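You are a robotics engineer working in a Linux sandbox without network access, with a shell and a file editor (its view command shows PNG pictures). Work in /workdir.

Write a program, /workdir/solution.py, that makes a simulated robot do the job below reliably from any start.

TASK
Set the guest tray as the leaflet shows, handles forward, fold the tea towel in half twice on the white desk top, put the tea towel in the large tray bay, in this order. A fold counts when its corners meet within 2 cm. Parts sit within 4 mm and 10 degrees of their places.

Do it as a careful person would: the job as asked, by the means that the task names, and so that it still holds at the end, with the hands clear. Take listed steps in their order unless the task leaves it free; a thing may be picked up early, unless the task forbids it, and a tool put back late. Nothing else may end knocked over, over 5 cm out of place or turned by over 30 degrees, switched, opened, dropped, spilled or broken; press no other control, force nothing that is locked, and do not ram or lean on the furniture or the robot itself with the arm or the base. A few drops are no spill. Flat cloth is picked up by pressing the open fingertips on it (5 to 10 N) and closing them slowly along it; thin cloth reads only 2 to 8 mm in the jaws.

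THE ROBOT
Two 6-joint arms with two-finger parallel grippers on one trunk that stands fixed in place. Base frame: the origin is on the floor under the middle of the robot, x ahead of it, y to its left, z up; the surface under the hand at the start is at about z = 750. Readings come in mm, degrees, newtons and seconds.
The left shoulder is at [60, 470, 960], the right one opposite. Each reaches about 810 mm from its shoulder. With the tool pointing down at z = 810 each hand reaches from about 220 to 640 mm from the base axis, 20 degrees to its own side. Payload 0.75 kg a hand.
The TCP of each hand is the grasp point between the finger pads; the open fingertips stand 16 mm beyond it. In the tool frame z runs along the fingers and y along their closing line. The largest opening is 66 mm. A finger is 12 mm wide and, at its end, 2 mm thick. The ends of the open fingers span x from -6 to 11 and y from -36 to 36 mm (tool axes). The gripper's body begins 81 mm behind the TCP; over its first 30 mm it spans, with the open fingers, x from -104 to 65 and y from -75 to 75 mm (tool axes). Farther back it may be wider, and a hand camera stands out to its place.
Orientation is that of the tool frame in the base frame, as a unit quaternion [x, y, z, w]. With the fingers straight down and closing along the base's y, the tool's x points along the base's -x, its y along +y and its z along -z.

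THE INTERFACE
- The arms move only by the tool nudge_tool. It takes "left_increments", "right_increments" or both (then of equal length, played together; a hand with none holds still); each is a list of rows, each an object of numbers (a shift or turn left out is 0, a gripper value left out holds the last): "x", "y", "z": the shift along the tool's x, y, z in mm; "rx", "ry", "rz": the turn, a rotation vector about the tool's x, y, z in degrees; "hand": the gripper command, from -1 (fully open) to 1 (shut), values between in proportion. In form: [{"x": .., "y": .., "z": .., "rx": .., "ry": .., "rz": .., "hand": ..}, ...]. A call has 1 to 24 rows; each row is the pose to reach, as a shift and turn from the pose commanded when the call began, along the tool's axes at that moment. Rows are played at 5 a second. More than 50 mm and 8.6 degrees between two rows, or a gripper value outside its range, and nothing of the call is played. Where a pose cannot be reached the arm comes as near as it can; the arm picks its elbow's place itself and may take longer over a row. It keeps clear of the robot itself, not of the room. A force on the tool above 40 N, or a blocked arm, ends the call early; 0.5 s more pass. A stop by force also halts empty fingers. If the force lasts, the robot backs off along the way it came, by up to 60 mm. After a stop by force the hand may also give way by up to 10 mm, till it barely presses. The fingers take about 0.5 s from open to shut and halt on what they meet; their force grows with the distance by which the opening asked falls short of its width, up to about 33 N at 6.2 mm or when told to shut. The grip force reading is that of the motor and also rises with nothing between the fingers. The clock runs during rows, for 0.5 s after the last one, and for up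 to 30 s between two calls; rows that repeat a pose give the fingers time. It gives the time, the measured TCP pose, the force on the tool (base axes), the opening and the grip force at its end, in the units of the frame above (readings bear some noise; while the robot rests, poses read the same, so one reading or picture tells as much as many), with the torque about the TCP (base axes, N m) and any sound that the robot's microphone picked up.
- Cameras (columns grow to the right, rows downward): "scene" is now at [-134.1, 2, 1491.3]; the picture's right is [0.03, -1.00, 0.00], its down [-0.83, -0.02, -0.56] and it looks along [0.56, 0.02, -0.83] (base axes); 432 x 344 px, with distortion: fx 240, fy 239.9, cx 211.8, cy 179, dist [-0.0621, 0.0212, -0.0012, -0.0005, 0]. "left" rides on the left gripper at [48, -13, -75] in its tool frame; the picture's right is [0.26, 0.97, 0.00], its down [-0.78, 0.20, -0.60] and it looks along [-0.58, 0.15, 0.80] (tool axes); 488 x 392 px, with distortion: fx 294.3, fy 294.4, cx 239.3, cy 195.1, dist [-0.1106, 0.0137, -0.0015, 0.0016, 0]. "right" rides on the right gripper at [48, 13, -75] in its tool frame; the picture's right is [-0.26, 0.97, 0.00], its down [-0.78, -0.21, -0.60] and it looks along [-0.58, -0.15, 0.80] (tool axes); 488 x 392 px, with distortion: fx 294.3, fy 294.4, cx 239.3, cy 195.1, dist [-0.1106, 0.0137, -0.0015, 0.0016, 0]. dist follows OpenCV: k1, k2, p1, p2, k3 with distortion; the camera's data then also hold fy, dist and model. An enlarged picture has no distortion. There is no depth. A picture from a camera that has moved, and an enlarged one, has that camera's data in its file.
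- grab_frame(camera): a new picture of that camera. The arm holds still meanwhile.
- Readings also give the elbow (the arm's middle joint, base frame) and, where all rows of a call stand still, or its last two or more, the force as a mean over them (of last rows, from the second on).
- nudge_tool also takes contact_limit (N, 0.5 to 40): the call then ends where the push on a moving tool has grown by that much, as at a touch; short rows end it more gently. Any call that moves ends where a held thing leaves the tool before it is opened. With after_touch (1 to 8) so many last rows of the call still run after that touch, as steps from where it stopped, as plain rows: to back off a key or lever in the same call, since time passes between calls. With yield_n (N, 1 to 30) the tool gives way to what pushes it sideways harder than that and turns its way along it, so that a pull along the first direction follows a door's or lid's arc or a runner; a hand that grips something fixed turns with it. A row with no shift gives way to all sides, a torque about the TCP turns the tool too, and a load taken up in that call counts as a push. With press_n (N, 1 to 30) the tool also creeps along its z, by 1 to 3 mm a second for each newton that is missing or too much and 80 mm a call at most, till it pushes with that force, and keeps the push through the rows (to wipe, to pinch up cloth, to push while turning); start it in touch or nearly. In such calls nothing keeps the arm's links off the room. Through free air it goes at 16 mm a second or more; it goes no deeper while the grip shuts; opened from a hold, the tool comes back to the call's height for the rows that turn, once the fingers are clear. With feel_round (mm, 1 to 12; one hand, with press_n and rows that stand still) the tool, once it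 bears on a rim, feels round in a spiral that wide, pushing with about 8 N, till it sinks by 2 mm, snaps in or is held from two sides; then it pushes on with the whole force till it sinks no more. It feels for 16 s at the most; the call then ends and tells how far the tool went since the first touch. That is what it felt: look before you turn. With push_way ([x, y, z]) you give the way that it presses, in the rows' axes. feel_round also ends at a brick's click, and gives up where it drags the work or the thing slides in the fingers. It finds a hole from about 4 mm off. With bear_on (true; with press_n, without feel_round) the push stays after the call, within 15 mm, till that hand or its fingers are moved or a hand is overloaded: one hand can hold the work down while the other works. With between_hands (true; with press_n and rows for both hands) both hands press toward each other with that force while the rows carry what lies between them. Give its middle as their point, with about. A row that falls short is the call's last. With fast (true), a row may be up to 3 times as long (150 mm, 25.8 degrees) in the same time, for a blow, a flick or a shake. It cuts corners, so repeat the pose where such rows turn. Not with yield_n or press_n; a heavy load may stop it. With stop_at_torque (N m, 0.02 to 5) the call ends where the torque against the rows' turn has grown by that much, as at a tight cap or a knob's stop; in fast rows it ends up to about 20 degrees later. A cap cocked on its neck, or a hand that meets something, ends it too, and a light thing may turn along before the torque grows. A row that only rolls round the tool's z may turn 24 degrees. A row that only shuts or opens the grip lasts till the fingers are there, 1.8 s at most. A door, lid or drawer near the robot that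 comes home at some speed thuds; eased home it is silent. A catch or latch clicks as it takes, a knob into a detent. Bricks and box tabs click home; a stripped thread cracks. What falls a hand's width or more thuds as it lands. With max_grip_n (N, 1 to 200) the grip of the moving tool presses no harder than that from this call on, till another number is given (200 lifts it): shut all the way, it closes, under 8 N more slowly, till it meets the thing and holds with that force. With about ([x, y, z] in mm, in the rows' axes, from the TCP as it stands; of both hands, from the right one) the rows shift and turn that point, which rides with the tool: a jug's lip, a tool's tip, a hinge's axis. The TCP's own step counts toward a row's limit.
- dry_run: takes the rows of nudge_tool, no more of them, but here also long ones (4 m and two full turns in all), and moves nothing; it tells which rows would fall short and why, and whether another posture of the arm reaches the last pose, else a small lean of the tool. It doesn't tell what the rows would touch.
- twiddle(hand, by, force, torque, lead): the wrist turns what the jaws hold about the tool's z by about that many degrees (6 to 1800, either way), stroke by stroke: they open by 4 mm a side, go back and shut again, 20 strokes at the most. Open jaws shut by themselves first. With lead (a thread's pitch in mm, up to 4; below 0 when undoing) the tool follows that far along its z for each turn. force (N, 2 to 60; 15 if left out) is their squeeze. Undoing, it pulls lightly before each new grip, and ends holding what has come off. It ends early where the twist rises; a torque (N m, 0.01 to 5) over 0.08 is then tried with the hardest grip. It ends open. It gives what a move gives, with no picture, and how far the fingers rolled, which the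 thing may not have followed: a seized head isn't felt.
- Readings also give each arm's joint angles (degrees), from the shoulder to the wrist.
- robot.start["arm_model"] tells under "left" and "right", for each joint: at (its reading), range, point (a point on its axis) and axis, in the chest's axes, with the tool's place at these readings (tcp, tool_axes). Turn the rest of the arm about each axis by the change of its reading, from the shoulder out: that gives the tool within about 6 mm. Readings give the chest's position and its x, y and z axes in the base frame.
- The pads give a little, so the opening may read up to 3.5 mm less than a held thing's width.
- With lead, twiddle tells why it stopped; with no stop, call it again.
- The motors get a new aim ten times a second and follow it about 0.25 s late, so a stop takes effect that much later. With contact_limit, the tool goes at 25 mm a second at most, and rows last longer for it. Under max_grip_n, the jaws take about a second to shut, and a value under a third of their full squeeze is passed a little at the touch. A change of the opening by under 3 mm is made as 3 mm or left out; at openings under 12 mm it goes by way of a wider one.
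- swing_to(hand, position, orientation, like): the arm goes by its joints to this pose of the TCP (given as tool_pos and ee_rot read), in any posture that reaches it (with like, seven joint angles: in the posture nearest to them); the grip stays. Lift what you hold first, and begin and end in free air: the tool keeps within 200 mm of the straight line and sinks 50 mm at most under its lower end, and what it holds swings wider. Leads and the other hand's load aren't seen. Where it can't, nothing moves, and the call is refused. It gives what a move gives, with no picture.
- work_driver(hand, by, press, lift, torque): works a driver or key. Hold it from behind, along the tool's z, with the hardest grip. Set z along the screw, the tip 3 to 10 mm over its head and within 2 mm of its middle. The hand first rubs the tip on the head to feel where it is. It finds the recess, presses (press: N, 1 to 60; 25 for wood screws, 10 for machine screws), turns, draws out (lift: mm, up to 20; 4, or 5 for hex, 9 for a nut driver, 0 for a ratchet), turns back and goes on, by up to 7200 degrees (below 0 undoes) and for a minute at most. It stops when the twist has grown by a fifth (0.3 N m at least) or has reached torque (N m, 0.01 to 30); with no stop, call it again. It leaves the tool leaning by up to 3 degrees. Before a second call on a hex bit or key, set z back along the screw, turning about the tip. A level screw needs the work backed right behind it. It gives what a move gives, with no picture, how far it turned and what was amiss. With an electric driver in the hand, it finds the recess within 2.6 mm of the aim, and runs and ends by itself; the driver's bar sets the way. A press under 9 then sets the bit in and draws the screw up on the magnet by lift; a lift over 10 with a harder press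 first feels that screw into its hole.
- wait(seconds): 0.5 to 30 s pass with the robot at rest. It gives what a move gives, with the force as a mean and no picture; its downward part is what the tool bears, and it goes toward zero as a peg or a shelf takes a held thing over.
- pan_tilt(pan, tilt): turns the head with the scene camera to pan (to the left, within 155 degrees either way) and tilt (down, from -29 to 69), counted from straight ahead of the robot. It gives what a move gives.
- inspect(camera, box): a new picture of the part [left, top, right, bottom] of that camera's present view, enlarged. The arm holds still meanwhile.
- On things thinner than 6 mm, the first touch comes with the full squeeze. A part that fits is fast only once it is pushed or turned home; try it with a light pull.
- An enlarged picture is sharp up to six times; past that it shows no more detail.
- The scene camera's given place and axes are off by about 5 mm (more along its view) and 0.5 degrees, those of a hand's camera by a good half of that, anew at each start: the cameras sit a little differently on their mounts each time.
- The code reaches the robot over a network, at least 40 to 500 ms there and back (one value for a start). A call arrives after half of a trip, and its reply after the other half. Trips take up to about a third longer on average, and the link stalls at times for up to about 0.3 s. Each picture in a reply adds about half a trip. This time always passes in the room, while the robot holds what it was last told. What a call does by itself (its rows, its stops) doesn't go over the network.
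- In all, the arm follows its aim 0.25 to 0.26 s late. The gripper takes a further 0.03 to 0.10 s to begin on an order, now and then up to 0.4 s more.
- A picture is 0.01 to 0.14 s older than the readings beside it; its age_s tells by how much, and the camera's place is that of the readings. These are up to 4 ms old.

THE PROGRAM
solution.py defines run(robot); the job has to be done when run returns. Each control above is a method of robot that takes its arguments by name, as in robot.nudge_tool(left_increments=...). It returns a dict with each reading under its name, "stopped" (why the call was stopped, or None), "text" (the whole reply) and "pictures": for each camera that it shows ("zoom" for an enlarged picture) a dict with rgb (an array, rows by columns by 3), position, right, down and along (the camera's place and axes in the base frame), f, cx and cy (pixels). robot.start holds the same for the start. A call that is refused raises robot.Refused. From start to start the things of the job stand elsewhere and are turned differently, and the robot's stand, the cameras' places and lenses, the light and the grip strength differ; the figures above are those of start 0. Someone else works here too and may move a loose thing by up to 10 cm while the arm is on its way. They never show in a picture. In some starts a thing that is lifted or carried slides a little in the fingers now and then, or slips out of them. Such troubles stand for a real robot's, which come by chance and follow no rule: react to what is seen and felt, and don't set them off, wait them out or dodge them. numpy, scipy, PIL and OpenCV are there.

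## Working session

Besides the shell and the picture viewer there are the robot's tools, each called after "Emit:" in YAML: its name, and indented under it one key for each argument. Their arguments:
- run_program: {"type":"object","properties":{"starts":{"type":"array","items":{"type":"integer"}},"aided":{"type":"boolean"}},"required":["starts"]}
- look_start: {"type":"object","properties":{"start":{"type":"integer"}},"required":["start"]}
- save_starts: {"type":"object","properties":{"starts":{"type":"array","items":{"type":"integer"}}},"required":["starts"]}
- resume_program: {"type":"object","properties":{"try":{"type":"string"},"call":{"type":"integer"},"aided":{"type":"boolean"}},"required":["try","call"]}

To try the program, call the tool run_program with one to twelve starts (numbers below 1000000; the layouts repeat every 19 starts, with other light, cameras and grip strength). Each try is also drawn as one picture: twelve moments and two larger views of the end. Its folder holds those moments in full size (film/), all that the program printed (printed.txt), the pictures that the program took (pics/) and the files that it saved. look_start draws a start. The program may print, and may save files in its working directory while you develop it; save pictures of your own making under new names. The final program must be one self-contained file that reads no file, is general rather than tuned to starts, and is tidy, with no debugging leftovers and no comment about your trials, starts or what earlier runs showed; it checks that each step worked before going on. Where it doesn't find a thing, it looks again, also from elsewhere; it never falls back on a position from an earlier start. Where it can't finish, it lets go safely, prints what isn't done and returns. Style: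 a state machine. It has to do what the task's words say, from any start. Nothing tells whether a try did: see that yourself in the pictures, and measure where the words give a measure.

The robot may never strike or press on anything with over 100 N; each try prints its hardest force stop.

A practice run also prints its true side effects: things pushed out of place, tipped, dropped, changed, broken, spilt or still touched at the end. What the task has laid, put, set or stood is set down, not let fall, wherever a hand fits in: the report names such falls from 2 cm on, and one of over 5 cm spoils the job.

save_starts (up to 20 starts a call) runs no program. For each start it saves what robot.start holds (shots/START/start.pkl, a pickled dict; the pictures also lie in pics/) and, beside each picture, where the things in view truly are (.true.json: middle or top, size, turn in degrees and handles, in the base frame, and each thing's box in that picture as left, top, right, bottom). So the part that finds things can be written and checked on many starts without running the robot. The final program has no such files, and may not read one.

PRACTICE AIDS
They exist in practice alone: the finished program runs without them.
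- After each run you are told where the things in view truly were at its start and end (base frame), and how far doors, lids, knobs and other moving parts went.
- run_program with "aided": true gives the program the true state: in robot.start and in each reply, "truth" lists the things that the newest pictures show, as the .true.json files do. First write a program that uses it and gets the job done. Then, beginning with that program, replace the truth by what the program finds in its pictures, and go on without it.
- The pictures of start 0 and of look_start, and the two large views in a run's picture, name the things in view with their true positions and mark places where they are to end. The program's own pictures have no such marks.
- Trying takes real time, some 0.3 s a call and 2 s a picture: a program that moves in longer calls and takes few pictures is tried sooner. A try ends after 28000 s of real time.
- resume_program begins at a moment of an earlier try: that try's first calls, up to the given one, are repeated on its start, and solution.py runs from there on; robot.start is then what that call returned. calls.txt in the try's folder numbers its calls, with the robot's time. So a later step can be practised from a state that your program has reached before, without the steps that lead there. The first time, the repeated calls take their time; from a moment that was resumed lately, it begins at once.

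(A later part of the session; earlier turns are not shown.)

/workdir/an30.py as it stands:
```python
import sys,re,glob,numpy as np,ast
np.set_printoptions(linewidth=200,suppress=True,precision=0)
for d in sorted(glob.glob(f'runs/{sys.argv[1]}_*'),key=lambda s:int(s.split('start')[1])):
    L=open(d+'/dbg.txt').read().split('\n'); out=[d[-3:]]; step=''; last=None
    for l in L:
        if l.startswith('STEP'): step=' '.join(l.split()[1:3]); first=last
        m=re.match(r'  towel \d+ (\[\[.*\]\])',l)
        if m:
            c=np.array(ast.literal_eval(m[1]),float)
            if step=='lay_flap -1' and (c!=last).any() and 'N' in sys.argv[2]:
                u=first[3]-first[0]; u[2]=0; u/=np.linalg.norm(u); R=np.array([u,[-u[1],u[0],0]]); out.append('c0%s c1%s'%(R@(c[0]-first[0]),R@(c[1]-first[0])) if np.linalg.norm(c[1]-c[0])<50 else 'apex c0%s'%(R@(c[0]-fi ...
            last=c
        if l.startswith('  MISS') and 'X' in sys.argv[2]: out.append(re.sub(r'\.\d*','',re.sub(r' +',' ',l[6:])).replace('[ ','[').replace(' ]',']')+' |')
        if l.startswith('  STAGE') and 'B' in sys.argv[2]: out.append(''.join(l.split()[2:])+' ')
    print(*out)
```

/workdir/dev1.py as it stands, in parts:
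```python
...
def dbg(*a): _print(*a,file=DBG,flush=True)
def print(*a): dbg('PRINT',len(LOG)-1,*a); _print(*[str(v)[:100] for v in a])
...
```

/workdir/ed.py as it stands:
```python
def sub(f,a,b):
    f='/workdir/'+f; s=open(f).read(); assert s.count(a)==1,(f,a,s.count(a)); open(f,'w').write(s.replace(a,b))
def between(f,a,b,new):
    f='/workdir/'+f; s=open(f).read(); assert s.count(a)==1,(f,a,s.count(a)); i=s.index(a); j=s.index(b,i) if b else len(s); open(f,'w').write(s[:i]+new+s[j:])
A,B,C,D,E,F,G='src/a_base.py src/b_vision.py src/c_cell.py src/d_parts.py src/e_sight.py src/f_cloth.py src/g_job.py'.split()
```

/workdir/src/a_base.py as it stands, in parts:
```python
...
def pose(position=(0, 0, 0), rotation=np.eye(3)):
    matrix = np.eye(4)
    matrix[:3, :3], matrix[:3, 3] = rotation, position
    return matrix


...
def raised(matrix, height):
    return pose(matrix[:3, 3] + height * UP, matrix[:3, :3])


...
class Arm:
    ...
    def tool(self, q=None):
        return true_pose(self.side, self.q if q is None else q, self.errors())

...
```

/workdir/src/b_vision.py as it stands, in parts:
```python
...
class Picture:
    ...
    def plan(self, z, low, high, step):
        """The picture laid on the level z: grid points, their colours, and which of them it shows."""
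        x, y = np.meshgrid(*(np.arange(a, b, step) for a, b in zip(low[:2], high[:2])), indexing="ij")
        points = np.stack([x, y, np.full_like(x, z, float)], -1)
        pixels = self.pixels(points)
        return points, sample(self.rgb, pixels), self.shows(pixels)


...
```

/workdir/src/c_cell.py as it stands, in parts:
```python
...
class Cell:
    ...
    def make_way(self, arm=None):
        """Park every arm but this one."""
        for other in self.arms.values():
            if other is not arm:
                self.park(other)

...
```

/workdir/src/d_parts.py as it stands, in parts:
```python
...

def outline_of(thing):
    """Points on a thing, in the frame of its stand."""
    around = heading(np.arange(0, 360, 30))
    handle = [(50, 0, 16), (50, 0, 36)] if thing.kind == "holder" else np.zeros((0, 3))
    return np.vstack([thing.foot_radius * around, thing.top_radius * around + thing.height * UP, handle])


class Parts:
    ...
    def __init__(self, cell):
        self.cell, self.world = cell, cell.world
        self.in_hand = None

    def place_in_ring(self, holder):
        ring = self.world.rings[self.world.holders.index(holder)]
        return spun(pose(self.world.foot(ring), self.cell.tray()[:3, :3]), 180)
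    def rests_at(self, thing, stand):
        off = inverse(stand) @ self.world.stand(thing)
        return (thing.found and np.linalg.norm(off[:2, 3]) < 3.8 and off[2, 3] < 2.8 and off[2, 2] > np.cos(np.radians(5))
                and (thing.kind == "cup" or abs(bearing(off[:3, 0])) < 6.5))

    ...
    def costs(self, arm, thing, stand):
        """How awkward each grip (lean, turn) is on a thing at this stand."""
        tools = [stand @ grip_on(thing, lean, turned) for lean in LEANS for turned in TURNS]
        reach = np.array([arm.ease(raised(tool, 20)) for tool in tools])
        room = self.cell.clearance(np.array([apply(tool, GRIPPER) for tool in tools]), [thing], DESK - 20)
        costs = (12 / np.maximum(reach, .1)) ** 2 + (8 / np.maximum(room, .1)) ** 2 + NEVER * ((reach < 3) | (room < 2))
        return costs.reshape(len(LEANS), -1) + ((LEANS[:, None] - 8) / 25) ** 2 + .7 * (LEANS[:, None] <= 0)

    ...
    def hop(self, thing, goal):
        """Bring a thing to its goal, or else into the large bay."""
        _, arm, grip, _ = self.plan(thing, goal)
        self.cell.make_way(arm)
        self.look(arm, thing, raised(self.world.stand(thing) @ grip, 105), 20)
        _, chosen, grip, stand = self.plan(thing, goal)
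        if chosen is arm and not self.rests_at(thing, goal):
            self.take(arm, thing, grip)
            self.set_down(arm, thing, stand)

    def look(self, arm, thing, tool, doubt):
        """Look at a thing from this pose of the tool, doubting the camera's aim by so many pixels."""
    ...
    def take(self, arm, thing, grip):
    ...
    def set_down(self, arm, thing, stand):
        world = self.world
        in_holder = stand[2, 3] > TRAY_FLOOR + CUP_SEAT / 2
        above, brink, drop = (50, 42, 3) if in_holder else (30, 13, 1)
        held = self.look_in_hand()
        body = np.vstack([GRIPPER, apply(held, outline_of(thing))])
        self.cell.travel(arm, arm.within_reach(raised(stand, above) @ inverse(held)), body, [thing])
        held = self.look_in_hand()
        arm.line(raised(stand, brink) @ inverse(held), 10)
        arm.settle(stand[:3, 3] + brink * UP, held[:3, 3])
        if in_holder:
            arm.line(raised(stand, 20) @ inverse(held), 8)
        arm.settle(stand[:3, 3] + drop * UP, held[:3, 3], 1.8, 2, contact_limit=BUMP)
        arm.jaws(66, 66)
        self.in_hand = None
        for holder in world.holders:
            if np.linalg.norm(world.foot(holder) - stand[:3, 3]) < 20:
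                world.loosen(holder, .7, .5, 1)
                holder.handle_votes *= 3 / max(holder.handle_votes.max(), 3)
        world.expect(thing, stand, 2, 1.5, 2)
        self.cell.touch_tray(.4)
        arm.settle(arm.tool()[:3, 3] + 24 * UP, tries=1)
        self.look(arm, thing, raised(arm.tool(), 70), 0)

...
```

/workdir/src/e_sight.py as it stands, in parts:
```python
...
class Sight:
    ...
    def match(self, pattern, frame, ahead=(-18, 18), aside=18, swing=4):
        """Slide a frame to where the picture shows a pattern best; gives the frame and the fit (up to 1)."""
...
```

Emit:
run_program:
  starts: [468,469,470,471,472,473,474,476,480,481]
  aided: true

```text
start 468: the program ran to its end; ended at 864 s after 410 calls; force stops 0; side effects: none; picture: runs/038_start468/film.png
truly, at the start (base frame, mm): guest tray middle [403.0, 24.0, 760.0], turned -91.0 degrees; red cup holder middle [435.0, -192.0, 776.0], turned -179.0 degrees; small white cup middle [292.0, -403.0, 780.0], turned 45.0 degrees; yellow cup holder middle [271.0, -194.0, 776.0], turned -179.0 degrees; small white cup middle [394.0, -293.0, 786.0], turned -80.0 degrees; green cup holder middle [517.0, -191.0, 776.0], turned -179.0 degrees; small white cup middle [459.0, -427.0, 780.0], turned -161.0 degrees; blue cup holder middle [353.0, -193.0, 776.0], turned -179.0 degrees; small white cup middle [497.0, -279.0, 786.0], turned 87.0 degrees; tea towel middle [527.0, 429.0, 751.0], its own corners [[290.0, 517.0, 752.0], [364.0, 232.0, 751.0], [767.0, 341.0, 754.0], [686.0, 628.0, 752.0]], 99% lying open; white desk top top [507.0, 34.0, 750.0], turned -90.0 degrees; large tray bay top [349.0, 24.0, 755.0], turned -91.0 degrees; cup board middle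 [392.0, -247.0, 753.0], turned -89.0 degrees; tray leaflet middle [705.0, -74.0, 883.0], turned -92.0 degrees
truly, at the end (base frame, mm): guest tray middle [404.0, 24.0, 760.0], turned -91.0 degrees; red cup holder middle [510.0, 126.0, 775.0], turned -90.0 degrees; small white cup middle [518.0, -82.0, 789.0], turned -35.0 degrees; yellow cup holder middle [509.0, 57.0, 775.0], turned -91.0 degrees; small white cup middle [521.0, 57.0, 789.0], turned 21.0 degrees; green cup holder middle [507.0, -13.0, 775.0], turned -92.0 degrees; small white cup middle [518.0, -14.0, 789.0], turned -39.0 degrees; blue cup holder middle [507.0, -81.0, 775.0], turned -92.0 degrees; small white cup middle [521.0, 126.0, 789.0], turned 164.0 degrees; tea towel middle [348.0, 17.0, 760.0], its own corners [[262.0, 102.0, 771.0], [272.0, 119.0, 756.0], [266.0, 106.0, 756.0], [285.0, 110.0, 756.0]], 26% lying open; white desk top top [507.0, 34.0, 750.0], turned -90.0 degrees; large tray bay top [349.0, 24.0, 755.0], turned -91.0 degrees; cup board middle [392.0, -247.0, 753.0], turned -89.0 degrees
g: the handle of the blue holder is not where it seemed
All done.
gap 24
real 1383 cpu 55

start 469: the program ran to its end; ended at 1049 s after 447 calls; force stops 0; side effects: none; picture: runs/038_start469/film.png
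truly, at the start (base frame, mm): guest tray middle [413.0, 27.0, 760.0], turned -92.0 degrees; red cup holder middle [458.0, -195.0, 776.0], turned -180.0 degrees; small white cup middle [294.0, -300.0, 786.0], turned -90.0 degrees; yellow cup holder middle [294.0, -195.0, 776.0], turned -180.0 degrees; small white cup middle [324.0, -408.0, 780.0], turned -148.0 degrees; green cup holder middle [540.0, -195.0, 776.0], turned -180.0 degrees; small white cup middle [458.0, -300.0, 786.0], turned -90.0 degrees; blue cup holder middle [376.0, -195.0, 776.0], turned -180.0 degrees; small white cup middle [636.0, -386.0, 780.0], turned -70.0 degrees; tea towel middle [498.0, 432.0, 751.0], its own corners [[302.0, 592.0, 752.0], [281.0, 298.0, 751.0], [697.0, 272.0, 754.0], [713.0, 568.0, 752.0]], 99% lying open; white desk top top [507.0, 35.0, 750.0], turned -90.0 degrees; large tray bay top [359.0, 30.0, 755.0], turned -92.0 degrees; cup board middle [414.0, -250.0, 753.0], turned -90.0 degrees; tray leaflet middle [699.0, -60.0, 883.0], turned -90.0 degrees
truly, at the end (base frame, mm): guest tray middle [413.0, 27.0, 760.0], turned -92.0 degrees; red cup holder middle [522.0, 127.0, 775.0], turned -92.0 degrees; small white cup middle [530.0, 57.0, 789.0], turned 49.0 degrees; yellow cup holder middle [519.0, 57.0, 775.0], turned -92.0 degrees; small white cup middle [524.0, -79.0, 789.0], turned 132.0 degrees; green cup holder middle [515.0, -11.0, 775.0], turned -92.0 degrees; small white cup middle [533.0, 127.0, 789.0], turned -132.0 degrees; blue cup holder middle [513.0, -80.0, 775.0], turned -93.0 degrees; small white cup middle [526.0, -12.0, 789.0], turned -60.0 degrees; tea towel middle [360.0, 33.0, 761.0], its own corners [[288.0, 127.0, 770.0], [294.0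, 126.0, 760.0], [292.0, 135.0, 758.0], [289.0, 134.0, 756.0]], 24% lying open; white desk top top [507.0, 35.0, 750.0], turned -90.0 degrees; large tray bay top [359.0, 29.0, 755.0], turned -92.0 degrees; cup board middle [414.0, -250.0, 753.0], turned -90.0 degrees
lay_far_flap: the left arm was stopped: stopped in row 4 (left hand): the held thing left the tool; 
All done.
gap 9
real 1452 cpu 57

start 470: the program ran to its end; ended at 951 s after 480 calls; force stops 0; side effects: none; picture: runs/038_start470/film.png
truly, at the start (base frame, mm): guest tray middle [405.0, 44.0, 760.0], turned -86.0 degrees; red cup holder middle [446.0, -180.0, 776.0], turned -177.0 degrees; small white cup middle [288.0, -294.0, 786.0], turned -87.0 degrees; yellow cup holder middle [343.0, -186.0, 776.0], turned -99.0 degrees; small white cup middle [455.0, -279.0, 786.0], turned 162.0 degrees; green cup holder middle [528.0, -176.0, 776.0], turned -177.0 degrees; small white cup middle [708.0, -313.0, 780.0], turned -93.0 degrees; blue cup holder middle [361.0, -444.0, 770.0], turned 46.0 degrees; small white cup middle [544.0, -401.0, 780.0], turned -147.0 degrees; tea towel middle [484.0, 404.0, 751.0], its own corners [[312.0, 589.0, 752.0], [251.0, 301.0, 751.0], [659.0, 218.0, 754.0], [716.0, 510.0, 752.0]], 99% lying open; white desk top top [507.0, 34.0, 750.0], turned -90.0 degrees; large tray bay top [350.0, 40.0, 755.0], turned -86.0 degrees; cup board middle [405.0, -237.0, 753.0], turned -87.0 degrees
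truly, at the end (base frame, mm): guest tray middle [405.0, 44.0, 760.0], turned -86.0 degrees; red cup holder middle [503.0, 153.0, 775.0], turned -87.0 degrees; small white cup middle [522.0, 17.0, 789.0], turned -167.0 degrees; yellow cup holder middle [507.0, 85.0, 775.0], turned -87.0 degrees; small white cup middle [513.0, 153.0, 789.0], turned -61.0 degrees; green cup holder middle [511.0, 17.0, 775.0], turned -89.0 degrees; small white cup middle [518.0, 86.0, 789.0], turned -24.0 degrees; blue cup holder middle [515.0, -53.0, 775.0], turned -87.0 degrees; small white cup middle [526.0, -53.0, 789.0], turned -48.0 degrees; tea towel middle [350.0, 29.0, 761.0], its own corners [[267.0, 121.0, 771.0], [278.0, 118.0, 757.0], [270.0, 112.0, 757.0], [275.0, 122.0, 756.0]], 24% lying open; white desk top top [507.0, 34.0, 750.0], turned -90.0 degrees; large tray bay top [350.0, 40.0, 755.0], turned -86.0 degrees; cup board middle [405.0, -237.0, 753.0], turned -87.0 degrees
g: the handle of the blue holder is not where it seemed
All done.
gap 11
real 1342 cpu 63

start 471: the program ran to its end; ended at 974 s after 444 calls; force stops 0; side effects: none; picture: runs/038_start471/film.png
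truly, at the start (base frame, mm): guest tray middle [403.0, 18.0, 760.0], turned -89.0 degrees; red cup holder middle [458.0, -195.0, 776.0], turned -180.0 degrees; small white cup middle [485.0, -422.0, 780.0], turned -79.0 degrees; yellow cup holder middle [294.0, -195.0, 776.0], turned -180.0 degrees; small white cup middle [355.0, -329.0, 786.0], turned 89.0 degrees; green cup holder middle [540.0, -195.0, 776.0], turned -180.0 degrees; small white cup middle [458.0, -300.0, 786.0], turned -90.0 degrees; blue cup holder middle [376.0, -195.0, 776.0], turned -180.0 degrees; small white cup middle [540.0, -300.0, 786.0], turned -90.0 degrees; tea towel middle [546.0, 355.0, 751.0], its own corners [[322.0, 473.0, 752.0], [359.0, 180.0, 751.0], [772.0, 237.0, 754.0], [729.0, 532.0, 752.0]], 99% lying open; white desk top top [507.0, 35.0, 750.0], turned -90.0 degrees; large tray bay top [348.0, 17.0, 755.0], turned -89.0 degrees; cup board middle [414.0, -250.0, 753.0], turned -90.0 degrees; tray leaflet middle [703.0, -63.0, 883.0], turned -90.0 degrees
truly, at the end (base frame, mm): guest tray middle [403.0, 18.0, 760.0], turned -89.0 degrees; red cup holder middle [506.0, 124.0, 775.0], turned -92.0 degrees; small white cup middle [520.0, -82.0, 789.0], turned -129.0 degrees; yellow cup holder middle [507.0, 55.0, 775.0], turned -90.0 degrees; small white cup middle [519.0, -14.0, 789.0], turned -140.0 degrees; green cup holder middle [508.0, -13.0, 775.0], turned -91.0 degrees; small white cup middle [518.0, 55.0, 789.0], turned -140.0 degrees; blue cup holder middle [510.0, -83.0, 775.0], turned -88.0 degrees; small white cup middle [517.0, 123.0, 789.0], turned -49.0 degrees; tea towel middle [347.0, 12.0, 761.0], its own corners [[265.0, 93.0, 774.0], [267.0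, 103.0, 756.0], [261.0, 93.0, 761.0], [276.0, 106.0, 756.0]], 25% lying open; white desk top top [507.0, 35.0, 750.0], turned -90.0 degrees; large tray bay top [348.0, 17.0, 755.0], turned -89.0 degrees; cup board middle [414.0, -250.0, 753.0], turned -90.0 degrees
g: the white cup is not where it was
g: the right arm was stopped: stopped in row 6 (right hand): the held thing left the tool; the comma
g: no grip was found for the white cup
g: the handle of the blue holder is not where it seemed
All done.
gap 20
real 1388 cpu 60

start 472: the program ran to its end; ended at 967 s after 458 calls; force stops 0; side effects: none; picture: runs/038_start472/film.png
truly, at the start (base frame, mm): guest tray middle [394.0, 38.0, 760.0], turned -90.0 degrees; red cup holder middle [450.0, -182.0, 776.0], turned -178.0 degrees; small white cup middle [364.0, -291.0, 786.0], turned 1.0 degrees; yellow cup holder middle [286.0, -187.0, 776.0], turned -178.0 degrees; small white cup middle [495.0, -402.0, 780.0], turned -77.0 degrees; green cup holder middle [532.0, -180.0, 776.0], turned -178.0 degrees; small white cup middle [453.0, -287.0, 786.0], turned -88.0 degrees; blue cup holder middle [368.0, -185.0, 776.0], turned -178.0 degrees; small white cup middle [546.0, -315.0, 786.0], turned 8.0 degrees; tea towel middle [457.0, 408.0, 751.0], its own corners [[224.0, 506.0, 752.0], [286.0, 218.0, 751.0], [692.0, 310.0, 754.0], [625.0, 599.0, 752.0]], 99% lying open; white desk top top [507.0, 35.0, 750.0], turned -90.0 degrees; large tray bay top [339.0, 37.0, 755.0], turned -90.0 degrees; cup board middle [407.0, -238.0, 753.0], turned -88.0 degrees; tray leaflet middle [693.0, -42.0, 883.0], turned -88.0 degrees
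truly, at the end (base frame, mm): guest tray middle [394.0, 37.0, 760.0], turned -90.0 degrees; red cup holder middle [497.0, 142.0, 775.0], turned -90.0 degrees; small white cup middle [510.0, 4.0, 789.0], turned 121.0 degrees; yellow cup holder middle [499.0, 73.0, 775.0], turned -90.0 degrees; small white cup middle [509.0, -64.0, 789.0], turned -118.0 degrees; green cup holder middle [499.0, 4.0, 775.0], turned -89.0 degrees; small white cup middle [507.0, 143.0, 789.0], turned -158.0 degrees; blue cup holder middle [499.0, -64.0, 775.0], turned -93.0 degrees; small white cup middle [509.0, 73.0, 789.0], turned 7.0 degrees; tea towel middle [340.0, 31.0, 760.0], its own corners [[261.0, 127.0, 770.0], [267.0, 132.0, 756.0], [262.0, 120.0, 757.0], [268.0, 121.0, 756.0]], 25% lying open; white desk top top [507.0, 35.0, 750.0], turned -90.0 degrees; large tray bay top [339.0, 37.0, 755.0], turned -90.0 degrees; cup board middle [407.0, -238.0, 753.0], turned -88.0 degrees
All done.
gap 13
real 1419 cpu 57

start 473: the program ran to its end; ended at 1090 s after 488 calls; force stops 0; side effects: none; picture: runs/038_start473/film.png
truly, at the start (base frame, mm): guest tray middle [405.0, 37.0, 760.0], turned -94.0 degrees; red cup holder middle [441.0, -184.0, 776.0], turned -178.0 degrees; small white cup middle [385.0, -290.0, 786.0], turned -7.0 degrees; yellow cup holder middle [277.0, -191.0, 776.0], turned -178.0 degrees; small white cup middle [396.0, -394.0, 780.0], turned -8.0 degrees; green cup holder middle [523.0, -180.0, 776.0], turned -178.0 degrees; small white cup middle [481.0, -280.0, 786.0], turned -4.0 degrees; blue cup holder middle [359.0, -188.0, 776.0], turned -178.0 degrees; small white cup middle [672.0, -338.0, 780.0],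 turned -37.0 degrees; tea towel middle [497.0, 448.0, 751.0], its own corners [[296.0, 602.0, 752.0], [284.0, 307.0, 751.0], [701.0, 294.0, 754.0], [708.0, 591.0, 752.0]], 99% lying open; white desk top top [507.0, 34.0, 750.0], turned -90.0 degrees; large tray bay top [350.0, 41.0, 755.0], turned -94.0 degrees; cup board middle [399.0, -241.0, 753.0], turned -88.0 degrees; tray leaflet middle [696.0, -52.0, 883.0], turned -89.0 degrees
truly, at the end (base frame, mm): guest tray middle [405.0, 37.0, 760.0], turned -94.0 degrees; red cup holder middle [515.0, 134.0, 775.0], turned -94.0 degrees; small white cup middle [523.0, 65.0, 789.0], turned 133.0 degrees; yellow cup holder middle [512.0, 65.0, 775.0], turned -93.0 degrees; small white cup middle [512.0, -73.0, 789.0], turned 141.0 degrees; green cup holder middle [506.0, -4.0, 775.0], turned -93.0 degrees; small white cup middle [526.0, 134.0, 789.0], turned -5.0 degrees; blue cup holder middle [501.0, -73.0, 775.0], turned -95.0 degrees; small white cup middle [517.0, -4.0, 789.0], turned -17.0 degrees; tea towel middle [349.0, 36.0, 761.0], its own corners [[274.0, 121.0, 773.0], [283.0, 143.0, 756.0], [288.0, 135.0, 757.0], [290.0, 134.0, 756.0]], 25% lying open; white desk top top [507.0, 34.0, 750.0], turned -90.0 degrees; large tray bay top [350.0, 41.0, 755.0], turned -94.0 degrees; cup board middle [399.0, -241.0, 753.0], turned -88.0 degrees
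g: the white cup is not where it was
fold_across: the fingers did not get both plies
open_cuff: a place on the towel is out of reach
open_cuff: a place on the towel is out of reach
All done.
gap 24
real 1562 cpu 62

start 474: the program ran to its end; ended at 994 s after 470 calls; force stops 0; side effects: none; picture: runs/038_start474/film.png
truly, at the start (base frame, mm): guest tray middle [406.0, 33.0, 760.0], turned -89.0 degrees; red cup holder middle [474.0, -191.0, 776.0], turned -31.0 degrees; small white cup middle [341.0, -314.0, 786.0], turned 82.0 degrees; yellow cup holder middle [294.0, -195.0, 776.0], turned 180.0 degrees; small white cup middle [402.0, -420.0, 780.0], turned -105.0 degrees; green cup holder middle [505.0, -434.0, 770.0], turned 142.0 degrees; small white cup middle [458.0, -300.0, 786.0], turned -90.0 degrees; blue cup holder middle [376.0, -195.0, 776.0], turned 180.0 degrees; small white cup middle [540.0, -300.0, 786.0], turned -90.0 degrees; tea towel middle [474.0, 395.0, 751.0], its own corners [[294.0, 572.0, 752.0], [245.0, 281.0, 751.0], [657.0, 217.0, 754.0], [701.0, 511.0, 752.0]], 99% lying open; white desk top top [507.0, 34.0, 750.0], turned -90.0 degrees; large tray bay top [352.0, 32.0, 755.0], turned -89.0 degrees; cup board middle [414.0, -250.0, 753.0], turned -90.0 degrees; tray leaflet middle [691.0, -55.0, 883.0], turned -90.0 degrees
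truly, at the end (base frame, mm): guest tray middle [406.0, 33.0, 760.0], turned -89.0 degrees; red cup holder middle [511.0, 137.0, 775.0], turned -90.0 degrees; small white cup middle [522.0, 0.0, 789.0], turned -167.0 degrees; yellow cup holder middle [511.0, 68.0, 775.0], turned -90.0 degrees; small white cup middle [524.0, -69.0, 789.0], turned -166.0 degrees; green cup holder middle [511.0, 1.0, 775.0], turned -91.0 degrees; small white cup middle [522.0, 68.0, 789.0], turned -8.0 degrees; blue cup holder middle [512.0, -69.0, 775.0], turned -90.0 degrees; small white cup middle [522.0, 138.0, 789.0], turned -73.0 degrees; tea towel middle [354.0, 23.0, 761.0], its own corners [[276.0, 111.0, 774.0], [280.0, 125.0, 756.0], [273.0, 112.0, 756.0], [284.0, 114.0, 756.0]], 25% lying open; white desk top top [507.0, 34.0, 750.0], turned -90.0 degrees; large tray bay top [352.0, 32.0, 755.0], turned -89.0 degrees; cup board middle [414.0, -250.0, 753.0], turned -90.0 degrees
g: the white cup is not where it was
All done.
gap 15
real 1466 cpu 59

start 476: the program ran to its end; ended at 946 s after 404 calls; force stops 0; side effects: none; picture: runs/038_start476/film.png
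truly, at the start (base frame, mm): guest tray middle [415.0, 36.0, 760.0], turned -87.0 degrees; red cup holder middle [460.0, -414.0, 770.0], turned 89.0 degrees; small white cup middle [322.0, -282.0, 786.0], turned -82.0 degrees; yellow cup holder middle [599.0, -400.0, 770.0], turned -87.0 degrees; small white cup middle [362.0, -413.0, 780.0], turned -138.0 degrees; green cup holder middle [540.0, -195.0, 776.0], turned 180.0 degrees; small white cup middle [484.0, -293.0, 786.0], turned 28.0 degrees; blue cup holder middle [376.0, -195.0, 776.0], turned 180.0 degrees; small white cup middle [460.0, -173.0, 786.0], turned 16.0 degrees; tea towel middle [515.0, 358.0, 751.0], its own corners [[315.0, 513.0, 752.0], [301.0, 219.0, 751.0], [718.0, 202.0, 754.0], [727.0, 500.0, 752.0]], 99% lying open; white desk top top [507.0, 34.0, 750.0], turned -90.0 degrees; large tray bay top [361.0, 33.0, 755.0], turned -87.0 degrees; cup board middle [414.0, -250.0, 753.0], turned -90.0 degrees
truly, at the end (base frame, mm): guest tray middle [416.0, 36.0, 760.0], turned -87.0 degrees; red cup holder middle [513.0, 145.0, 775.0], turned -87.0 degrees; small white cup middle [533.0, 9.0, 789.0], turned 18.0 degrees; yellow cup holder middle [517.0, 77.0, 775.0], turned -86.0 degrees; small white cup middle [536.0, -60.0, 789.0], turned 2.0 degrees; green cup holder middle [523.0, 8.0, 775.0], turned -87.0 degrees; small white cup middle [528.0, 78.0, 789.0], turned 16.0 degrees; blue cup holder middle [526.0, -61.0, 775.0], turned -87.0 degrees; small white cup middle [524.0, 146.0, 789.0], turned 20.0 degrees; tea towel middle [361.0, 20.0, 760.0], its own corners [[270.0, 99.0, 768.0], [285.0, 111.0, 759.0], [277.0, 108.0, 757.0], [282.0, 111.0, 756.0]], 25% lying open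; white desk top top [507.0, 34.0, 750.0], turned -90.0 degrees; large tray bay top [361.0, 33.0, 755.0], turned -87.0 degrees; cup board middle [414.0, -250.0, 753.0], turned -90.0 degrees
All done.
gap 19
real 1322 cpu 53

start 480: the program ran to its end; ended at 848 s after 426 calls; force stops 0; side effects: none; picture: runs/038_start480/film.png
truly, at the start (base frame, mm): guest tray middle [409.0, 30.0, 760.0], turned -94.0 degrees; red cup holder middle [458.0, -195.0, 776.0], turned 180.0 degrees; small white cup middle [396.0, -416.0, 780.0], turned 88.0 degrees; yellow cup holder middle [294.0, -195.0, 776.0], turned 180.0 degrees; small white cup middle [377.0, -239.0, 786.0], turned -73.0 degrees; green cup holder middle [540.0, -195.0, 776.0], turned 180.0 degrees; small white cup middle [539.0, -286.0, 786.0], turned -11.0 degrees; blue cup holder middle [487.0, -430.0, 770.0], turned -19.0 degrees; small white cup middle [675.0, -388.0, 780.0], turned 112.0 degrees; tea towel middle [488.0, 351.0, 751.0], its own corners [[265.0, 469.0, 752.0], [300.0, 178.0, 756.0], [714.0, 232.0, 754.0], [672.0, 526.0, 752.0]], 99% lying open; white desk top top [507.0, 34.0, 750.0], turned -90.0 degrees; large tray bay top [355.0, 34.0, 755.0], turned -94.0 degrees; tray leaflet middle [699.0, -60.0, 883.0], turned -90.0 degrees
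truly, at the end (base frame, mm): guest tray middle [419.0, 38.0, 760.0], turned -98.0 degrees; red cup holder middle [536.0, 126.0, 775.0], turned -97.0 degrees; small white cup middle [519.0, -79.0, 789.0], turned -124.0 degrees; yellow cup holder middle [526.0, 57.0, 775.0], turned -94.0 degrees; small white cup middle [547.0, 125.0, 789.0], turned 60.0 degrees; green cup holder middle [518.0, -9.0, 775.0], turned -99.0 degrees; small white cup middle [537.0, 56.0, 789.0], turned 5.0 degrees; blue cup holder middle [509.0, -78.0, 775.0], turned -99.0 degrees; small white cup middle [528.0, -11.0, 789.0], turned 139.0 degrees; tea towel middle [367.0, 34.0, 761.0], its own corners [[308.0, 136.0, 780.0], [310.0, 138.0, 763.0], [309.0, 113.0, 765.0], [314.0, 139.0, 756.0]], 24% lying open; white desk top top [507.0, 34.0, 750.0], turned -90.0 degrees; large tray bay top [365.0, 45.0, 755.0], turned -98.0 degrees; cup board middle [414.0, -250.0, 753.0], turned -90.0 degrees
All done.
gap 26
real 1224 cpu 54

start 481: the program ran to its end; ended at 597 s after 284 calls; force stops 0; side effects: none; picture: runs/038_start481/film.png
truly, at the start (base frame, mm): guest tray middle [364.0, -30.0, 760.0], turned -90.0 degrees; red cup holder middle [281.0, -451.0, 770.0], turned 72.0 degrees; small white cup middle [244.0, -350.0, 786.0], turned -90.0 degrees; yellow cup holder middle [244.0, -245.0, 776.0], turned -180.0 degrees; small white cup middle [384.0, -339.0, 786.0], turned 169.0 degrees; green cup holder middle [439.0, -239.0, 776.0], turned 55.0 degrees; small white cup middle [450.0, -468.0, 780.0], turned 2.0 degrees; blue cup holder middle [326.0, -245.0, 776.0], turned -180.0 degrees; small white cup middle [666.0, -360.0, 780.0], turned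 -66.0 degrees; tea towel middle [487.0, 371.0, 751.0], its own corners [[303.0, 545.0, 752.0], [260.0, 253.0, 751.0], [673.0, 196.0, 754.0], [712.0, 491.0, 752.0]], 99% lying open; white desk top top [457.0, -16.0, 750.0], turned -90.0 degrees; large tray bay top [310.0, -30.0, 755.0], turned -90.0 degrees; cup board middle [364.0, -300.0, 753.0], turned -90.0 degrees; tray leaflet middle [648.0, -92.0, 883.0], turned -88.0 degrees
truly, at the end (base frame, mm): guest tray middle [364.0, -30.0, 760.0], turned -90.0 degrees; red cup holder middle [469.0, 73.0, 775.0], turned -89.0 degrees; small white cup middle [244.0, -350.0, 786.0], turned -90.0 degrees; yellow cup holder middle [468.0, 5.0, 775.0], turned -90.0 degrees; small white cup middle [480.0, 74.0, 789.0], turned -81.0 degrees; green cup holder middle [469.0, -65.0, 775.0], turned -89.0 degrees; small white cup middle [450.0, -468.0, 780.0], turned 2.0 degrees; blue cup holder middle [469.0, -133.0, 775.0], turned -91.0 degrees; small white cup middle [666.0, -360.0, 780.0], turned -66.0 degrees; tea towel middle [487.0, 371.0, 751.0], its own corners [[303.0, 545.0, 752.0], [260.0, 253.0, 751.0], [673.0, 196.0, 754.0], [712.0, 491.0, 752.0]], 99% lying open; white desk top top [457.0, -16.0, 750.0], turned -90.0 degrees; large tray bay top [310.0, -30.0, 755.0], turned -90.0 degrees; cup board middle [364.0, -300.0, 753.0], turned -90.0 degrees
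g: the white cup is not where it was
g: the white cup is not where it was
g: the white cup is not where it was
g: the white cup is not where it was
g: the white cup is not where it was
g: the white cup is not where it was
g: the white cup is not where it was
g: the white cup is not where it was
g: the white cup is not where it was
g: the white cup is not where it was
Not done: setting the tray, folding the towel, putting the towel in the large bay
gap 511
real 636 cpu 51
```

```bash
cd /workdir && python3 cmp4.py 038 | sed 's/![^ ]*where_it_[a-z]*//g' && python3 an30.py 038 XB; grep -n "PRINT\|plan\|STATE\|look " runs/038_start481/dbg.txt | tail -42 | head -24 | cut -c1-190
```

```text
468/12  M/2.0 -206,-174 N/1.8 (3,-7) F/2.0 (11,-1)(-4,16) X/3.0 (0,11)(7,9)(-4,17)=17/22 B/5.0 (-8,23)(9,13)(-4,19)=24/28 !PRINT_409_All_done.
469/13 M/2.3 -213,-175 N/2.0 (9,-7) F/2.2 !slip (9,-7)(-168,-176) F/2.4 (16,-1)(4,-10) X/6.1 (-2,-5)(-6,-7)(2,-6)=9/16 B/7.0 (-7,1)(-8,-5)(1,-3)=9/15 !PRINT_446_All_done.
470/14  M/2.0 -210,-182 N/1.8 (10,-11) F/1.6 (12,-10)(2,0) X/3.0 (5,0)(4,-7)(0,1)=9/19 B/4.6 (-1,8)(-4,-3)(-10,5)=11/18 !PRINT_479_All_done.
471/15  !slip !ound_for_the_white_cup  M/2.1 -207,-182 N/2.3 (4,-9) F/1.9 (10,-5)(-9,7) X/3.1 (-2,4)(3,3)(-6,12)=13/20 cuff (-2,3)(3,3)(-6,12)=13/20 cuff (-2,3)(3,3)(-6,12)=13/20 cuff (-2,4)(3,3)(-6,12)=13/20 B/4.4 (-13,11)(-3,9)(-13,15)=19/24 !PRINT_443_All_done.
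472/16 sl 411x299/1.00 M/2.2 -204,-182 N/1.9 (5,-9) F/1.9 (10,-8)(0,4) X/3.3 (6,3)(7,-2)(-1,4)=10/13 cuff (5,5)(6,-2)(-1,4)=9/15 B/6.7 (6,7)(11,1)(-1,6)=13/16 !PRINT_457_All_done.
473/17  M/2.2 -211,-179 N/2.0 (5,-10) F/2.0 (10,-6)(1,2) X/7.2 !did_not_get_both_plies (9,-4)(1,1) X/4.2 (-15,15)(8,5)(0,3)=25/29 cuff (-15,15)(8,5)(0,3)=25/29 cuff !_towel_is_out_of_reach (-15,15)(8,5)(0,3)=25/29 cuff !_towel_is_out_of_reach (-15,15)(8,5)(0,3)=25/29 B/6.8 (-13,16)(9,7)(1,2)=23/29 !PRINT_487_All_done.
474/18  M/1.9 -206,-180 N/1.9 (4,-8) F/1.7 (9,-3)(1,8) X/3.1 (1,1)(8,1)(-1,9)=12/23 cuff (2,1)(8,1)(-1,9)=12/21 cuff (2,1)(8,1)(-1,9)=12/21 cuff (2,1)(8,1)(-1,9)=12/21 B/4.9 (-3,8)(11,4)(-2,11)=14/23 !PRINT_469_All_done.
476/1 M/1.9 -209,-185 N/1.8 (4,-12) F/1.8 (11,-7)(3,1) X/3.0 (3,1)(3,-5)(0,3)=8/15 B/5.4 (-12,12)(0,-3)(-3,5)=19/21 !PRINT_403_All_done.
480/5 M/1.9 -205,-178 N/2.0 (7,-5) F/1.5 (7,-3)(-21,-6) X/6.1 (2,-2)(7,-2)(-19,-5)=25/25 B/4.8 (-3,6)(-1,4)(-26,5)=26/27 !PRINT_425_All_done.
481/6           !towel_in_the_large_bay
468  [-5 -2] drag 0 c3 [-0 -22] |
469  [-10 4] drag 0 c3 [0 -1] |  [-3 1] drag 0 c3 [2 -0] |
470  [-1 -0] drag 0 c3 [2 -11] |
471  [-6 -0] drag 0 c3 [3 -16] |
472  [-5 -0] drag 0 c3 [-4 -10] |
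473  [15 -8] drag 0 c3 [3 -11] |  [8 -0] drag 0 c3 [4 -11] |
474  [-4 -2] drag 0 c3 [4 -23] |
476  [-5 -1] drag 0 c3 [-5 -4] |
480  [-11 5] drag 0 c3 [2 -13] |  [0 -0] drag 0 c3 [2 -12] |
481
219:STATE set_cup 238 486
220: plan white cup [ 674.8 -368.5  748.7] 0 cost 4.2 right lean 34 turn 40 to [486.6   0.6 759. ] 20
223:PRINT 240 g: the white cup is not where it was
224:STATE check_tray 240 492
227:STATE set_cup 243 498
228: plan white cup [ 675.6 -369.   747.7] 0 cost 4.1 right lean 34 turn 40 to [486.6   0.6 759. ] 20
231:PRINT 245 g: the white cup is not where it was
232:STATE check_tray 245 504
235:STATE set_holder 248 509
236: plan blue holder [ 486.5 -138.7  755.1] -136 cost 0.9 right lean 10 turn -130 to [ 485.8 -139.2  755. ] 180
238:  look blue holder est-true [ 7.2 -5.4  0.1] handle 0 tilt true 0 est [ 0.2 -0. ] z 755.0 votes 15.0
239: plan blue holder [ 486.7 -138.6  755.1] 179 cost 1.4 right lean 10 turn -130 to [ 485.8 -139.2  755. ] 180
240:STATE set_holder 251 517
241:STATE check_tray 251 517
244:STATE set_cup 254 524
245: plan white cup [ 677.5 -369.7  746. ] 0 cost 4.0 right lean 34 turn 40 to [486.7   0.6 759. ] 20
248:PRINT 256 g: the white cup is not where it was
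249:STATE check_tray 256 530
252:STATE set_cup 259 536
253: plan white cup [ 678.4 -369.9  745. ] 0 cost 3.9 right lean 34 turn 40 to [486.6   0.6 759. ] 20
256:PRINT 261 g: the white cup is not where it was
257:STATE check_tray 261 542
260:STATE set_cup 264 547
261: plan white cup [ 679.3 -370.3  744.1] 0 cost 3.9 right lean 34 turn 40 to [486.6   0.6 759. ] 20
```

```bash
cd /workdir && sed -n 215,232p runs/038_start481/dbg.txt | cut -c1-200; cat offs.py; python3 - <<'EOF'
import pickle,cv2,numpy as np
L=pickle.load(open('/workdir/runs/038_start481/log.pkl','rb'))
ims=[]
for i in (240,245,256):
    p=list(L[i][2]['pictures'].values())[0]; ims.append(p['rgb'][:,:,::-1])
z=[list(L[i][2]['pictures'].values())[0]['rgb'][:,:,::-1] for i in (243,)]
ims+=[cv2.resize(a,(488,392)) for a in z]
cv2.imwrite('/workdir/v/a.png',np.hstack(ims))
EOF
```

```text
PRINT 235 g: the white cup is not where it was
STATE check_tray 235 480
   learn 237 scene 8 missed ['red holder'] jump [0. 0. 0.] [0. 0. 0.] jit 0.0
   learn 238 scene 3 missed [] jump [0. 0. 0.] [0. 0. 0.] jit 0.2
STATE set_cup 238 486
 plan white cup [ 674.8 -368.5  748.7] 0 cost 4.2 right lean 34 turn 40 to [486.6   0.6 759. ] 20
   learn 240 right 0 missed [] jump [0. 0. 0.] [0. 0. 0.] jit 0.0
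   learn 240 right 0 missed [] jump [0. 0. 0.] [0. 0. 0.] jit 0.0
PRINT 240 g: the white cup is not where it was
STATE check_tray 240 492
   learn 242 scene 8 missed ['red holder'] jump [0. 0. 0.] [0. 0. 0.] jit 0.0
   learn 243 scene 3 missed [] jump [0. 0. 0.] [0. 0. 0.] jit 0.2
STATE set_cup 243 498
 plan white cup [ 675.6 -369.   747.7] 0 cost 4.1 right lean 34 turn 40 to [486.6   0.6 759. ] 20
   learn 245 right 0 missed [] jump [0. 0. 0.] [0. 0. 0.] jit 0.0
   learn 245 right 0 missed [] jump [0. 0. 0.] [0. 0. 0.] jit 0.0
PRINT 245 g: the white cup is not where it was
STATE check_tray 245 504
import os,pickle,glob,re,cv2,numpy as np,sys,ast,time
for f in 'a_base b_vision c_cell e_sight'.split(): exec(open(f'src/{f}.py').read())
np.set_printoptions(linewidth=200,suppress=True,precision=1)
def views(d):
    LOG=pickle.load(open(d+'/log.pkl','rb')); out=[]
    for l in open(d+'/dbg.txt'):
        m=re.match(r'  towel (\w*) (\d+) (\[\[.*\]\]) ',l)
        if m: out.append((m[1],Picture('scene',LOG[int(m[2])][2]['pictures']['zoom']),np.array(ast.literal_eval(m[3]),float)+.5))
    # put the camera right by the flat towel's corners
    S=Sight(out[0][1]); c=out[0][2]; seen=np.array([S.corner(p*LEVEL+UP*752,bearing(c.mean(0)-p),24)[0] for p in c])
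    z,w=seen[:,0]+1j*seen[:,1],c[:,0]+1j*c[:,1]; k=np.vdot(z-z.mean(),w-w.mean())/np.vdot(z-z.mean(),z-z.mean()); t=w.mean()-k*z.mean(); s=abs(k); th=np.degrees(np.angle(k)); A=np.array([[k.real,-k.imag,t.real],[k.imag,k.real,t.imag]])
    for _,pic,_ in out:
        p=pic.camera[:3,3]; pic.camera=pose(np.r_[A@np.r_[p[:2],1],752+(p[2]-752)*s],turn([0,0,th])@pic.camera[:3,:3])
    return out
```

View /workdir/v/a.png

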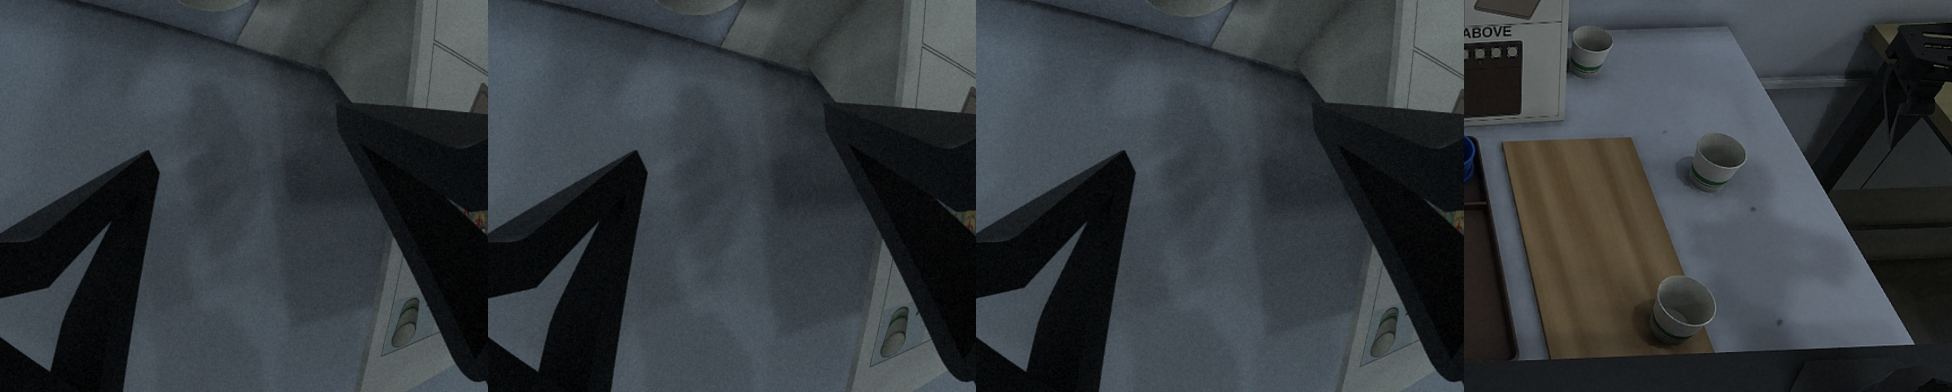

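```bash
cd /workdir && cat > e43.py <<'EOF'
from ed import *
sub(D,'''def outline_of(thing):''','''def backed(tool, distance):
    """The pose drawn back and up, so that the hand's camera keeps in view what was between the fingers."""
    return raised(tool @ pose((0, 0, -.75 * distance)), .25 * distance)


def outline_of(thing):''')
sub(D,"raised(self.world.stand(thing) @ grip, 105), 20)","backed(self.tried[-1], 110), 20)")
sub(D,"self.look(arm, thing, raised(arm.tool(), 70), 0)","self.look(arm, thing, backed(arm.tool(), 72), 0)")
sub(D,"""        self.cell.make_way(arm)
""","""        self.tried.append(self.world.stand(thing) @ grip)
        self.cell.make_way(arm)
""")
sub(D,"""        _, chosen, grip, stand = self.plan(thing, goal)
        if chosen is arm and not self.rests_at(thing, goal):
            self.take(arm, thing, grip)
            self.set_down(arm, thing, stand)
""","""        self.tried.pop()
        _, chosen, grip, stand = self.plan(thing, goal)
        if chosen is arm and not self.rests_at(thing, goal):
            self.tried.append(self.world.stand(thing) @ grip)
            self.take(arm, thing, grip)
            self.tried.pop()
            self.set_down(arm, thing, stand)
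""")
sub(D,"""        self.in_hand = None

    def place_in_ring""","""        self.in_hand = None
        self.tried = []  # grips that came to nothing

    def place_in_ring""")
sub(D,"""        return costs.reshape(""","""        for tried in self.tried:
            costs += 2 * (np.linalg.norm((tools - tried) * [40, 40, 40, 1], axis=(1, 2)) < 25)
        return costs.reshape(""")
EOF
python3 e43.py; cat > an39.py <<'EOF'
# far flap: c3 drag, c2 relative to fingertips at the end, in the strip's frame
import sys,re,glob,numpy as np,ast
np.set_printoptions(linewidth=200,suppress=True,precision=0)
nums=lambda t:[float(x) for x in re.findall(r'-?\d+\.?\d*',t)]
R=[]
for run in sys.argv[1:]:
  for d in sorted(glob.glob(f'runs/{run}_*')):
    step=''; rec=None
    for l in open(d+'/dbg.txt'):
        if l.startswith('STEP'): step=' '.join(l.split()[1:3]); before=last if 'last' in dir() else None; S0=S if 'S' in dir() else None; H=[]; P=None
        if l.startswith('    hold'): H.append(nums(l)[1:])
        if l.startswith('    pressed'): P=nums(l)[1:]
        m=re.match(r'SURVEY \d+ (\[\[.*\]\]) (.*)',l)
        if m:
            last=np.array(ast.literal_eval(m[1]),float); S=nums(m[2])
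            if step=='lay_flap 1' and len(H)==3 and np.linalg.norm(last[2]-last[3])<40:
                b=np.radians(S0[-1]); M=np.array([[np.cos(b),np.sin(b),0],[-np.sin(b),np.cos(b),0]]); far=np.r_[S0[3:5],0]+S0[0]*M[0]
                u=before[3]-before[0]; u[2]=0; u/=np.linalg.norm(u); M=np.array([u,[-u[1],u[0],0]])
                r=np.r_[M@(last[2]-last[3]),M@(last[3]-before[3]),M@(np.array(H[-1][:3])-before[3]),M@(np.array(H[0][:3])-before[2]),M@(before[2]-before[3]),H[0][3]*10,P[2]*10,P[3]]
                R.append(r); print(run,d[-3:],int(d[-3:])%19,'c2-c3',r[:2],'drag',r[2:4],'tips-c3',r[4:6],'pinch-c2',r[6:8],'flap',r[8:10],r[10:])
            step=''
R=np.array(R); np.set_printoptions(precision=1); print(R.mean(0)); print(R.std(0)); np.set_printoptions(precision=2); print(np.corrcoef(R.T)[:2])
EOF
python3 an39.py 036 037 038
```

```text
036 437 0 c2-c3 [ 1. -8.] drag [5. 3.] tips-c3 [ -6. -13.] pinch-c2 [ 5. 18.] flap [-148. -186.] [20. 17.  0.]
036 438 1 c2-c3 [ 2. -1.] drag [5. 1.] tips-c3 [ -4. -14.] pinch-c2 [12. 14.] flap [-156. -182.] [18. 15.  0.]
036 439 2 c2-c3 [2. 1.] drag [2. 0.] tips-c3 [-13. -16.] pinch-c2 [ 8. 12.] flap [-150. -184.] [17. 17.  1.]
036 440 3 c2-c3 [ 1. -1.] drag [10.  4.] tips-c3 [  5. -11.] pinch-c2 [13. 14.] flap [-157. -184.] [18. 10.  1.]
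036 441 4 c2-c3 [-6. -0.] drag [5. 2.] tips-c3 [ -5. -13.] pinch-c2 [10. 11.] flap [-155. -183.] [18. 16.  1.]
036 443 6 c2-c3 [-21. -13.] drag [10.  2.] tips-c3 [ 6. -9.] pinch-c2 [16. 15.] flap [-165. -185.] [18. 25.  0.]
036 444 7 c2-c3 [ 4. -5.] drag [3. 2.] tips-c3 [ -4. -12.] pinch-c2 [ 9. 16.] flap [-164. -190.] [20.  7.  1.]
036 446 9 c2-c3 [-3. -9.] drag [7. 5.] tips-c3 [ -4. -18.] pinch-c2 [ 9. 10.] flap [-151. -185.] [23. 30.  0.]
036 448 11 c2-c3 [-1.  8.] drag [ 6. -7.] tips-c3 [ -7. -13.] pinch-c2 [ 8. 12.] flap [-164. -185.] [19. 18.  0.]
036 449 12 c2-c3 [0. 0.] drag [7. 3.] tips-c3 [ -5. -14.] pinch-c2 [ 8. 10.] flap [-150. -187.] [16. 25.  0.]
036 451 14 c2-c3 [-6. -8.] drag [ 3. -1.] tips-c3 [-13.  -9.] pinch-c2 [ 6. 20.] flap [-157. -186.] [22.  5.  1.]
036 455 18 c2-c3 [ 1. -1.] drag [ 3. -0.] tips-c3 [-11. -14.] pinch-c2 [ 6. 13.] flap [-156. -185.] [21.  8.  0.]
037 456 0 c2-c3 [ 2. -2.] drag [3. 1.] tips-c3 [ -5. -11.] pinch-c2 [11. 17.] flap [-149. -189.] [18. 21.  0.]
037 457 1 c2-c3 [ 3. -2.] drag [6. 3.] tips-c3 [ -3. -15.] pinch-c2 [11.  9.] flap [-152. -181.] [18. 21.  1.]
037 458 2 c2-c3 [ 2. -3.] drag [4. 3.] tips-c3 [-10.  -8.] pinch-c2 [ 7. 16.] flap [-159. -188.] [20. 24.  1.]
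037 459 3 c2-c3 [1. 0.] drag [ 1. -2.] tips-c3 [ -3. -12.] pinch-c2 [11. 15.] flap [-156. -182.] [19.  9.  1.]
037 460 4 c2-c3 [-6. -8.] drag [3. 2.] tips-c3 [ -2. -19.] pinch-c2 [15.  9.] flap [-158. -183.] [19. 19.  1.]
037 461 5 c2-c3 [-15.  -9.] drag [ 6. -2.] tips-c3 [  0. -17.] pinch-c2 [18. 12.] flap [-164. -188.] [50. 13.  0.]
037 462 6 c2-c3 [-8. -1.] drag [ 5. -1.] tips-c3 [ 3. -9.] pinch-c2 [19. 13.] flap [-156. -182.] [18. 12.  1.]
037 463 7 c2-c3 [2. 2.] drag [ 3. -1.] tips-c3 [-11.  -3.] pinch-c2 [ 6. 23.] flap [-158. -182.] [18.  9.  1.]
037 464 8 c2-c3 [4. 6.] drag [ 4. -5.] tips-c3 [-5. -6.] pinch-c2 [16. 18.] flap [-174. -172.] [19. 21.  1.]
037 465 9 c2-c3 [-6.  0.] drag [4. 2.] tips-c3 [-10. -10.] pinch-c2 [ 8. 13.] flap [-163. -187.] [20. 22.  1.]
037 466 10 c2-c3 [2. 2.] drag [ 4. -2.] tips-c3 [-8. -7.] pinch-c2 [ 8. 16.] flap [-164. -182.] [18. 15.  0.]
037 467 11 c2-c3 [1. 1.] drag [ 5. -3.] tips-c3 [ -3. -22.] pinch-c2 [14.  7.] flap [-164. -189.] [19. 25.  0.]
038 468 12 c2-c3 [-4. 16.] drag [ 6. -4.] tips-c3 [ -1. -11.] pinch-c2 [12. 12.] flap [-169. -178.] [20. -4.  0.]
038 469 13 c2-c3 [  4. -10.] drag [9. 4.] tips-c3 [  1. -14.] pinch-c2 [13. 10.] flap [-168. -176.] [ 24. -13.   1.]
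038 470 14 c2-c3 [ 2. -0.] drag [5. 1.] tips-c3 [-7. -9.] pinch-c2 [ 9. 18.] flap [-154. -185.] [16. -2.  1.]
038 471 15 c2-c3 [-8.  7.] drag [11. -6.] tips-c3 [ -4. -12.] pinch-c2 [ 8. 10.] flap [-163. -185.] [19.  1.  0.]
038 472 16 c2-c3 [-0.  4.] drag [4. 0.] tips-c3 [ -2. -11.] pinch-c2 [12. 13.] flap [-157. -185.] [19. -6.  0.]
038 473 17 c2-c3 [1. 2.] drag [7. 2.] tips-c3 [-8. -7.] pinch-c2 [ 6. 17.] flap [-158. -181.] [ 20. -11.   1.]
038 474 18 c2-c3 [1. 8.] drag [ 7. -4.] tips-c3 [-9. -2.] pinch-c2 [ 3. 19.] flap [-160. -184.] [17. -5.  1.]
038 476 1 c2-c3 [3. 1.] drag [ 4. -2.] tips-c3 [  2. -15.] pinch-c2 [15. 11.] flap [-163. -190.] [18.  1.  0.]
038 480 5 c2-c3 [-21.  -5.] drag [10.  0.] tips-c3 [  1. -14.] pinch-c2 [13. 12.] flap [-156. -181.] [15.  3.  0.]
[  -2.1   -0.8    5.4    0.    -4.3  -11.8   10.5   13.8 -158.8 -184.1   19.8   11.2    0.6]
[ 6.5  5.9  2.5  2.9  4.9  4.3  3.8  3.6  6.1  3.8  5.6 11.2  0.3]
[[ 1.    0.34 -0.46  0.08 -0.38  0.1  -0.39  0.2   0.08  0.05 -0.26 -0.1   0.14]
 [ 0.34  1.   -0.05 -0.63 -0.22  0.31 -0.21  0.06 -0.27  0.23 -0.31 -0.29 -0.05]]
```

```bash
cd /workdir && S=1.1 python3 sv2.py 038 N,F,X 468 469 471 473 474 476 480
```

```text
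(no output)
```

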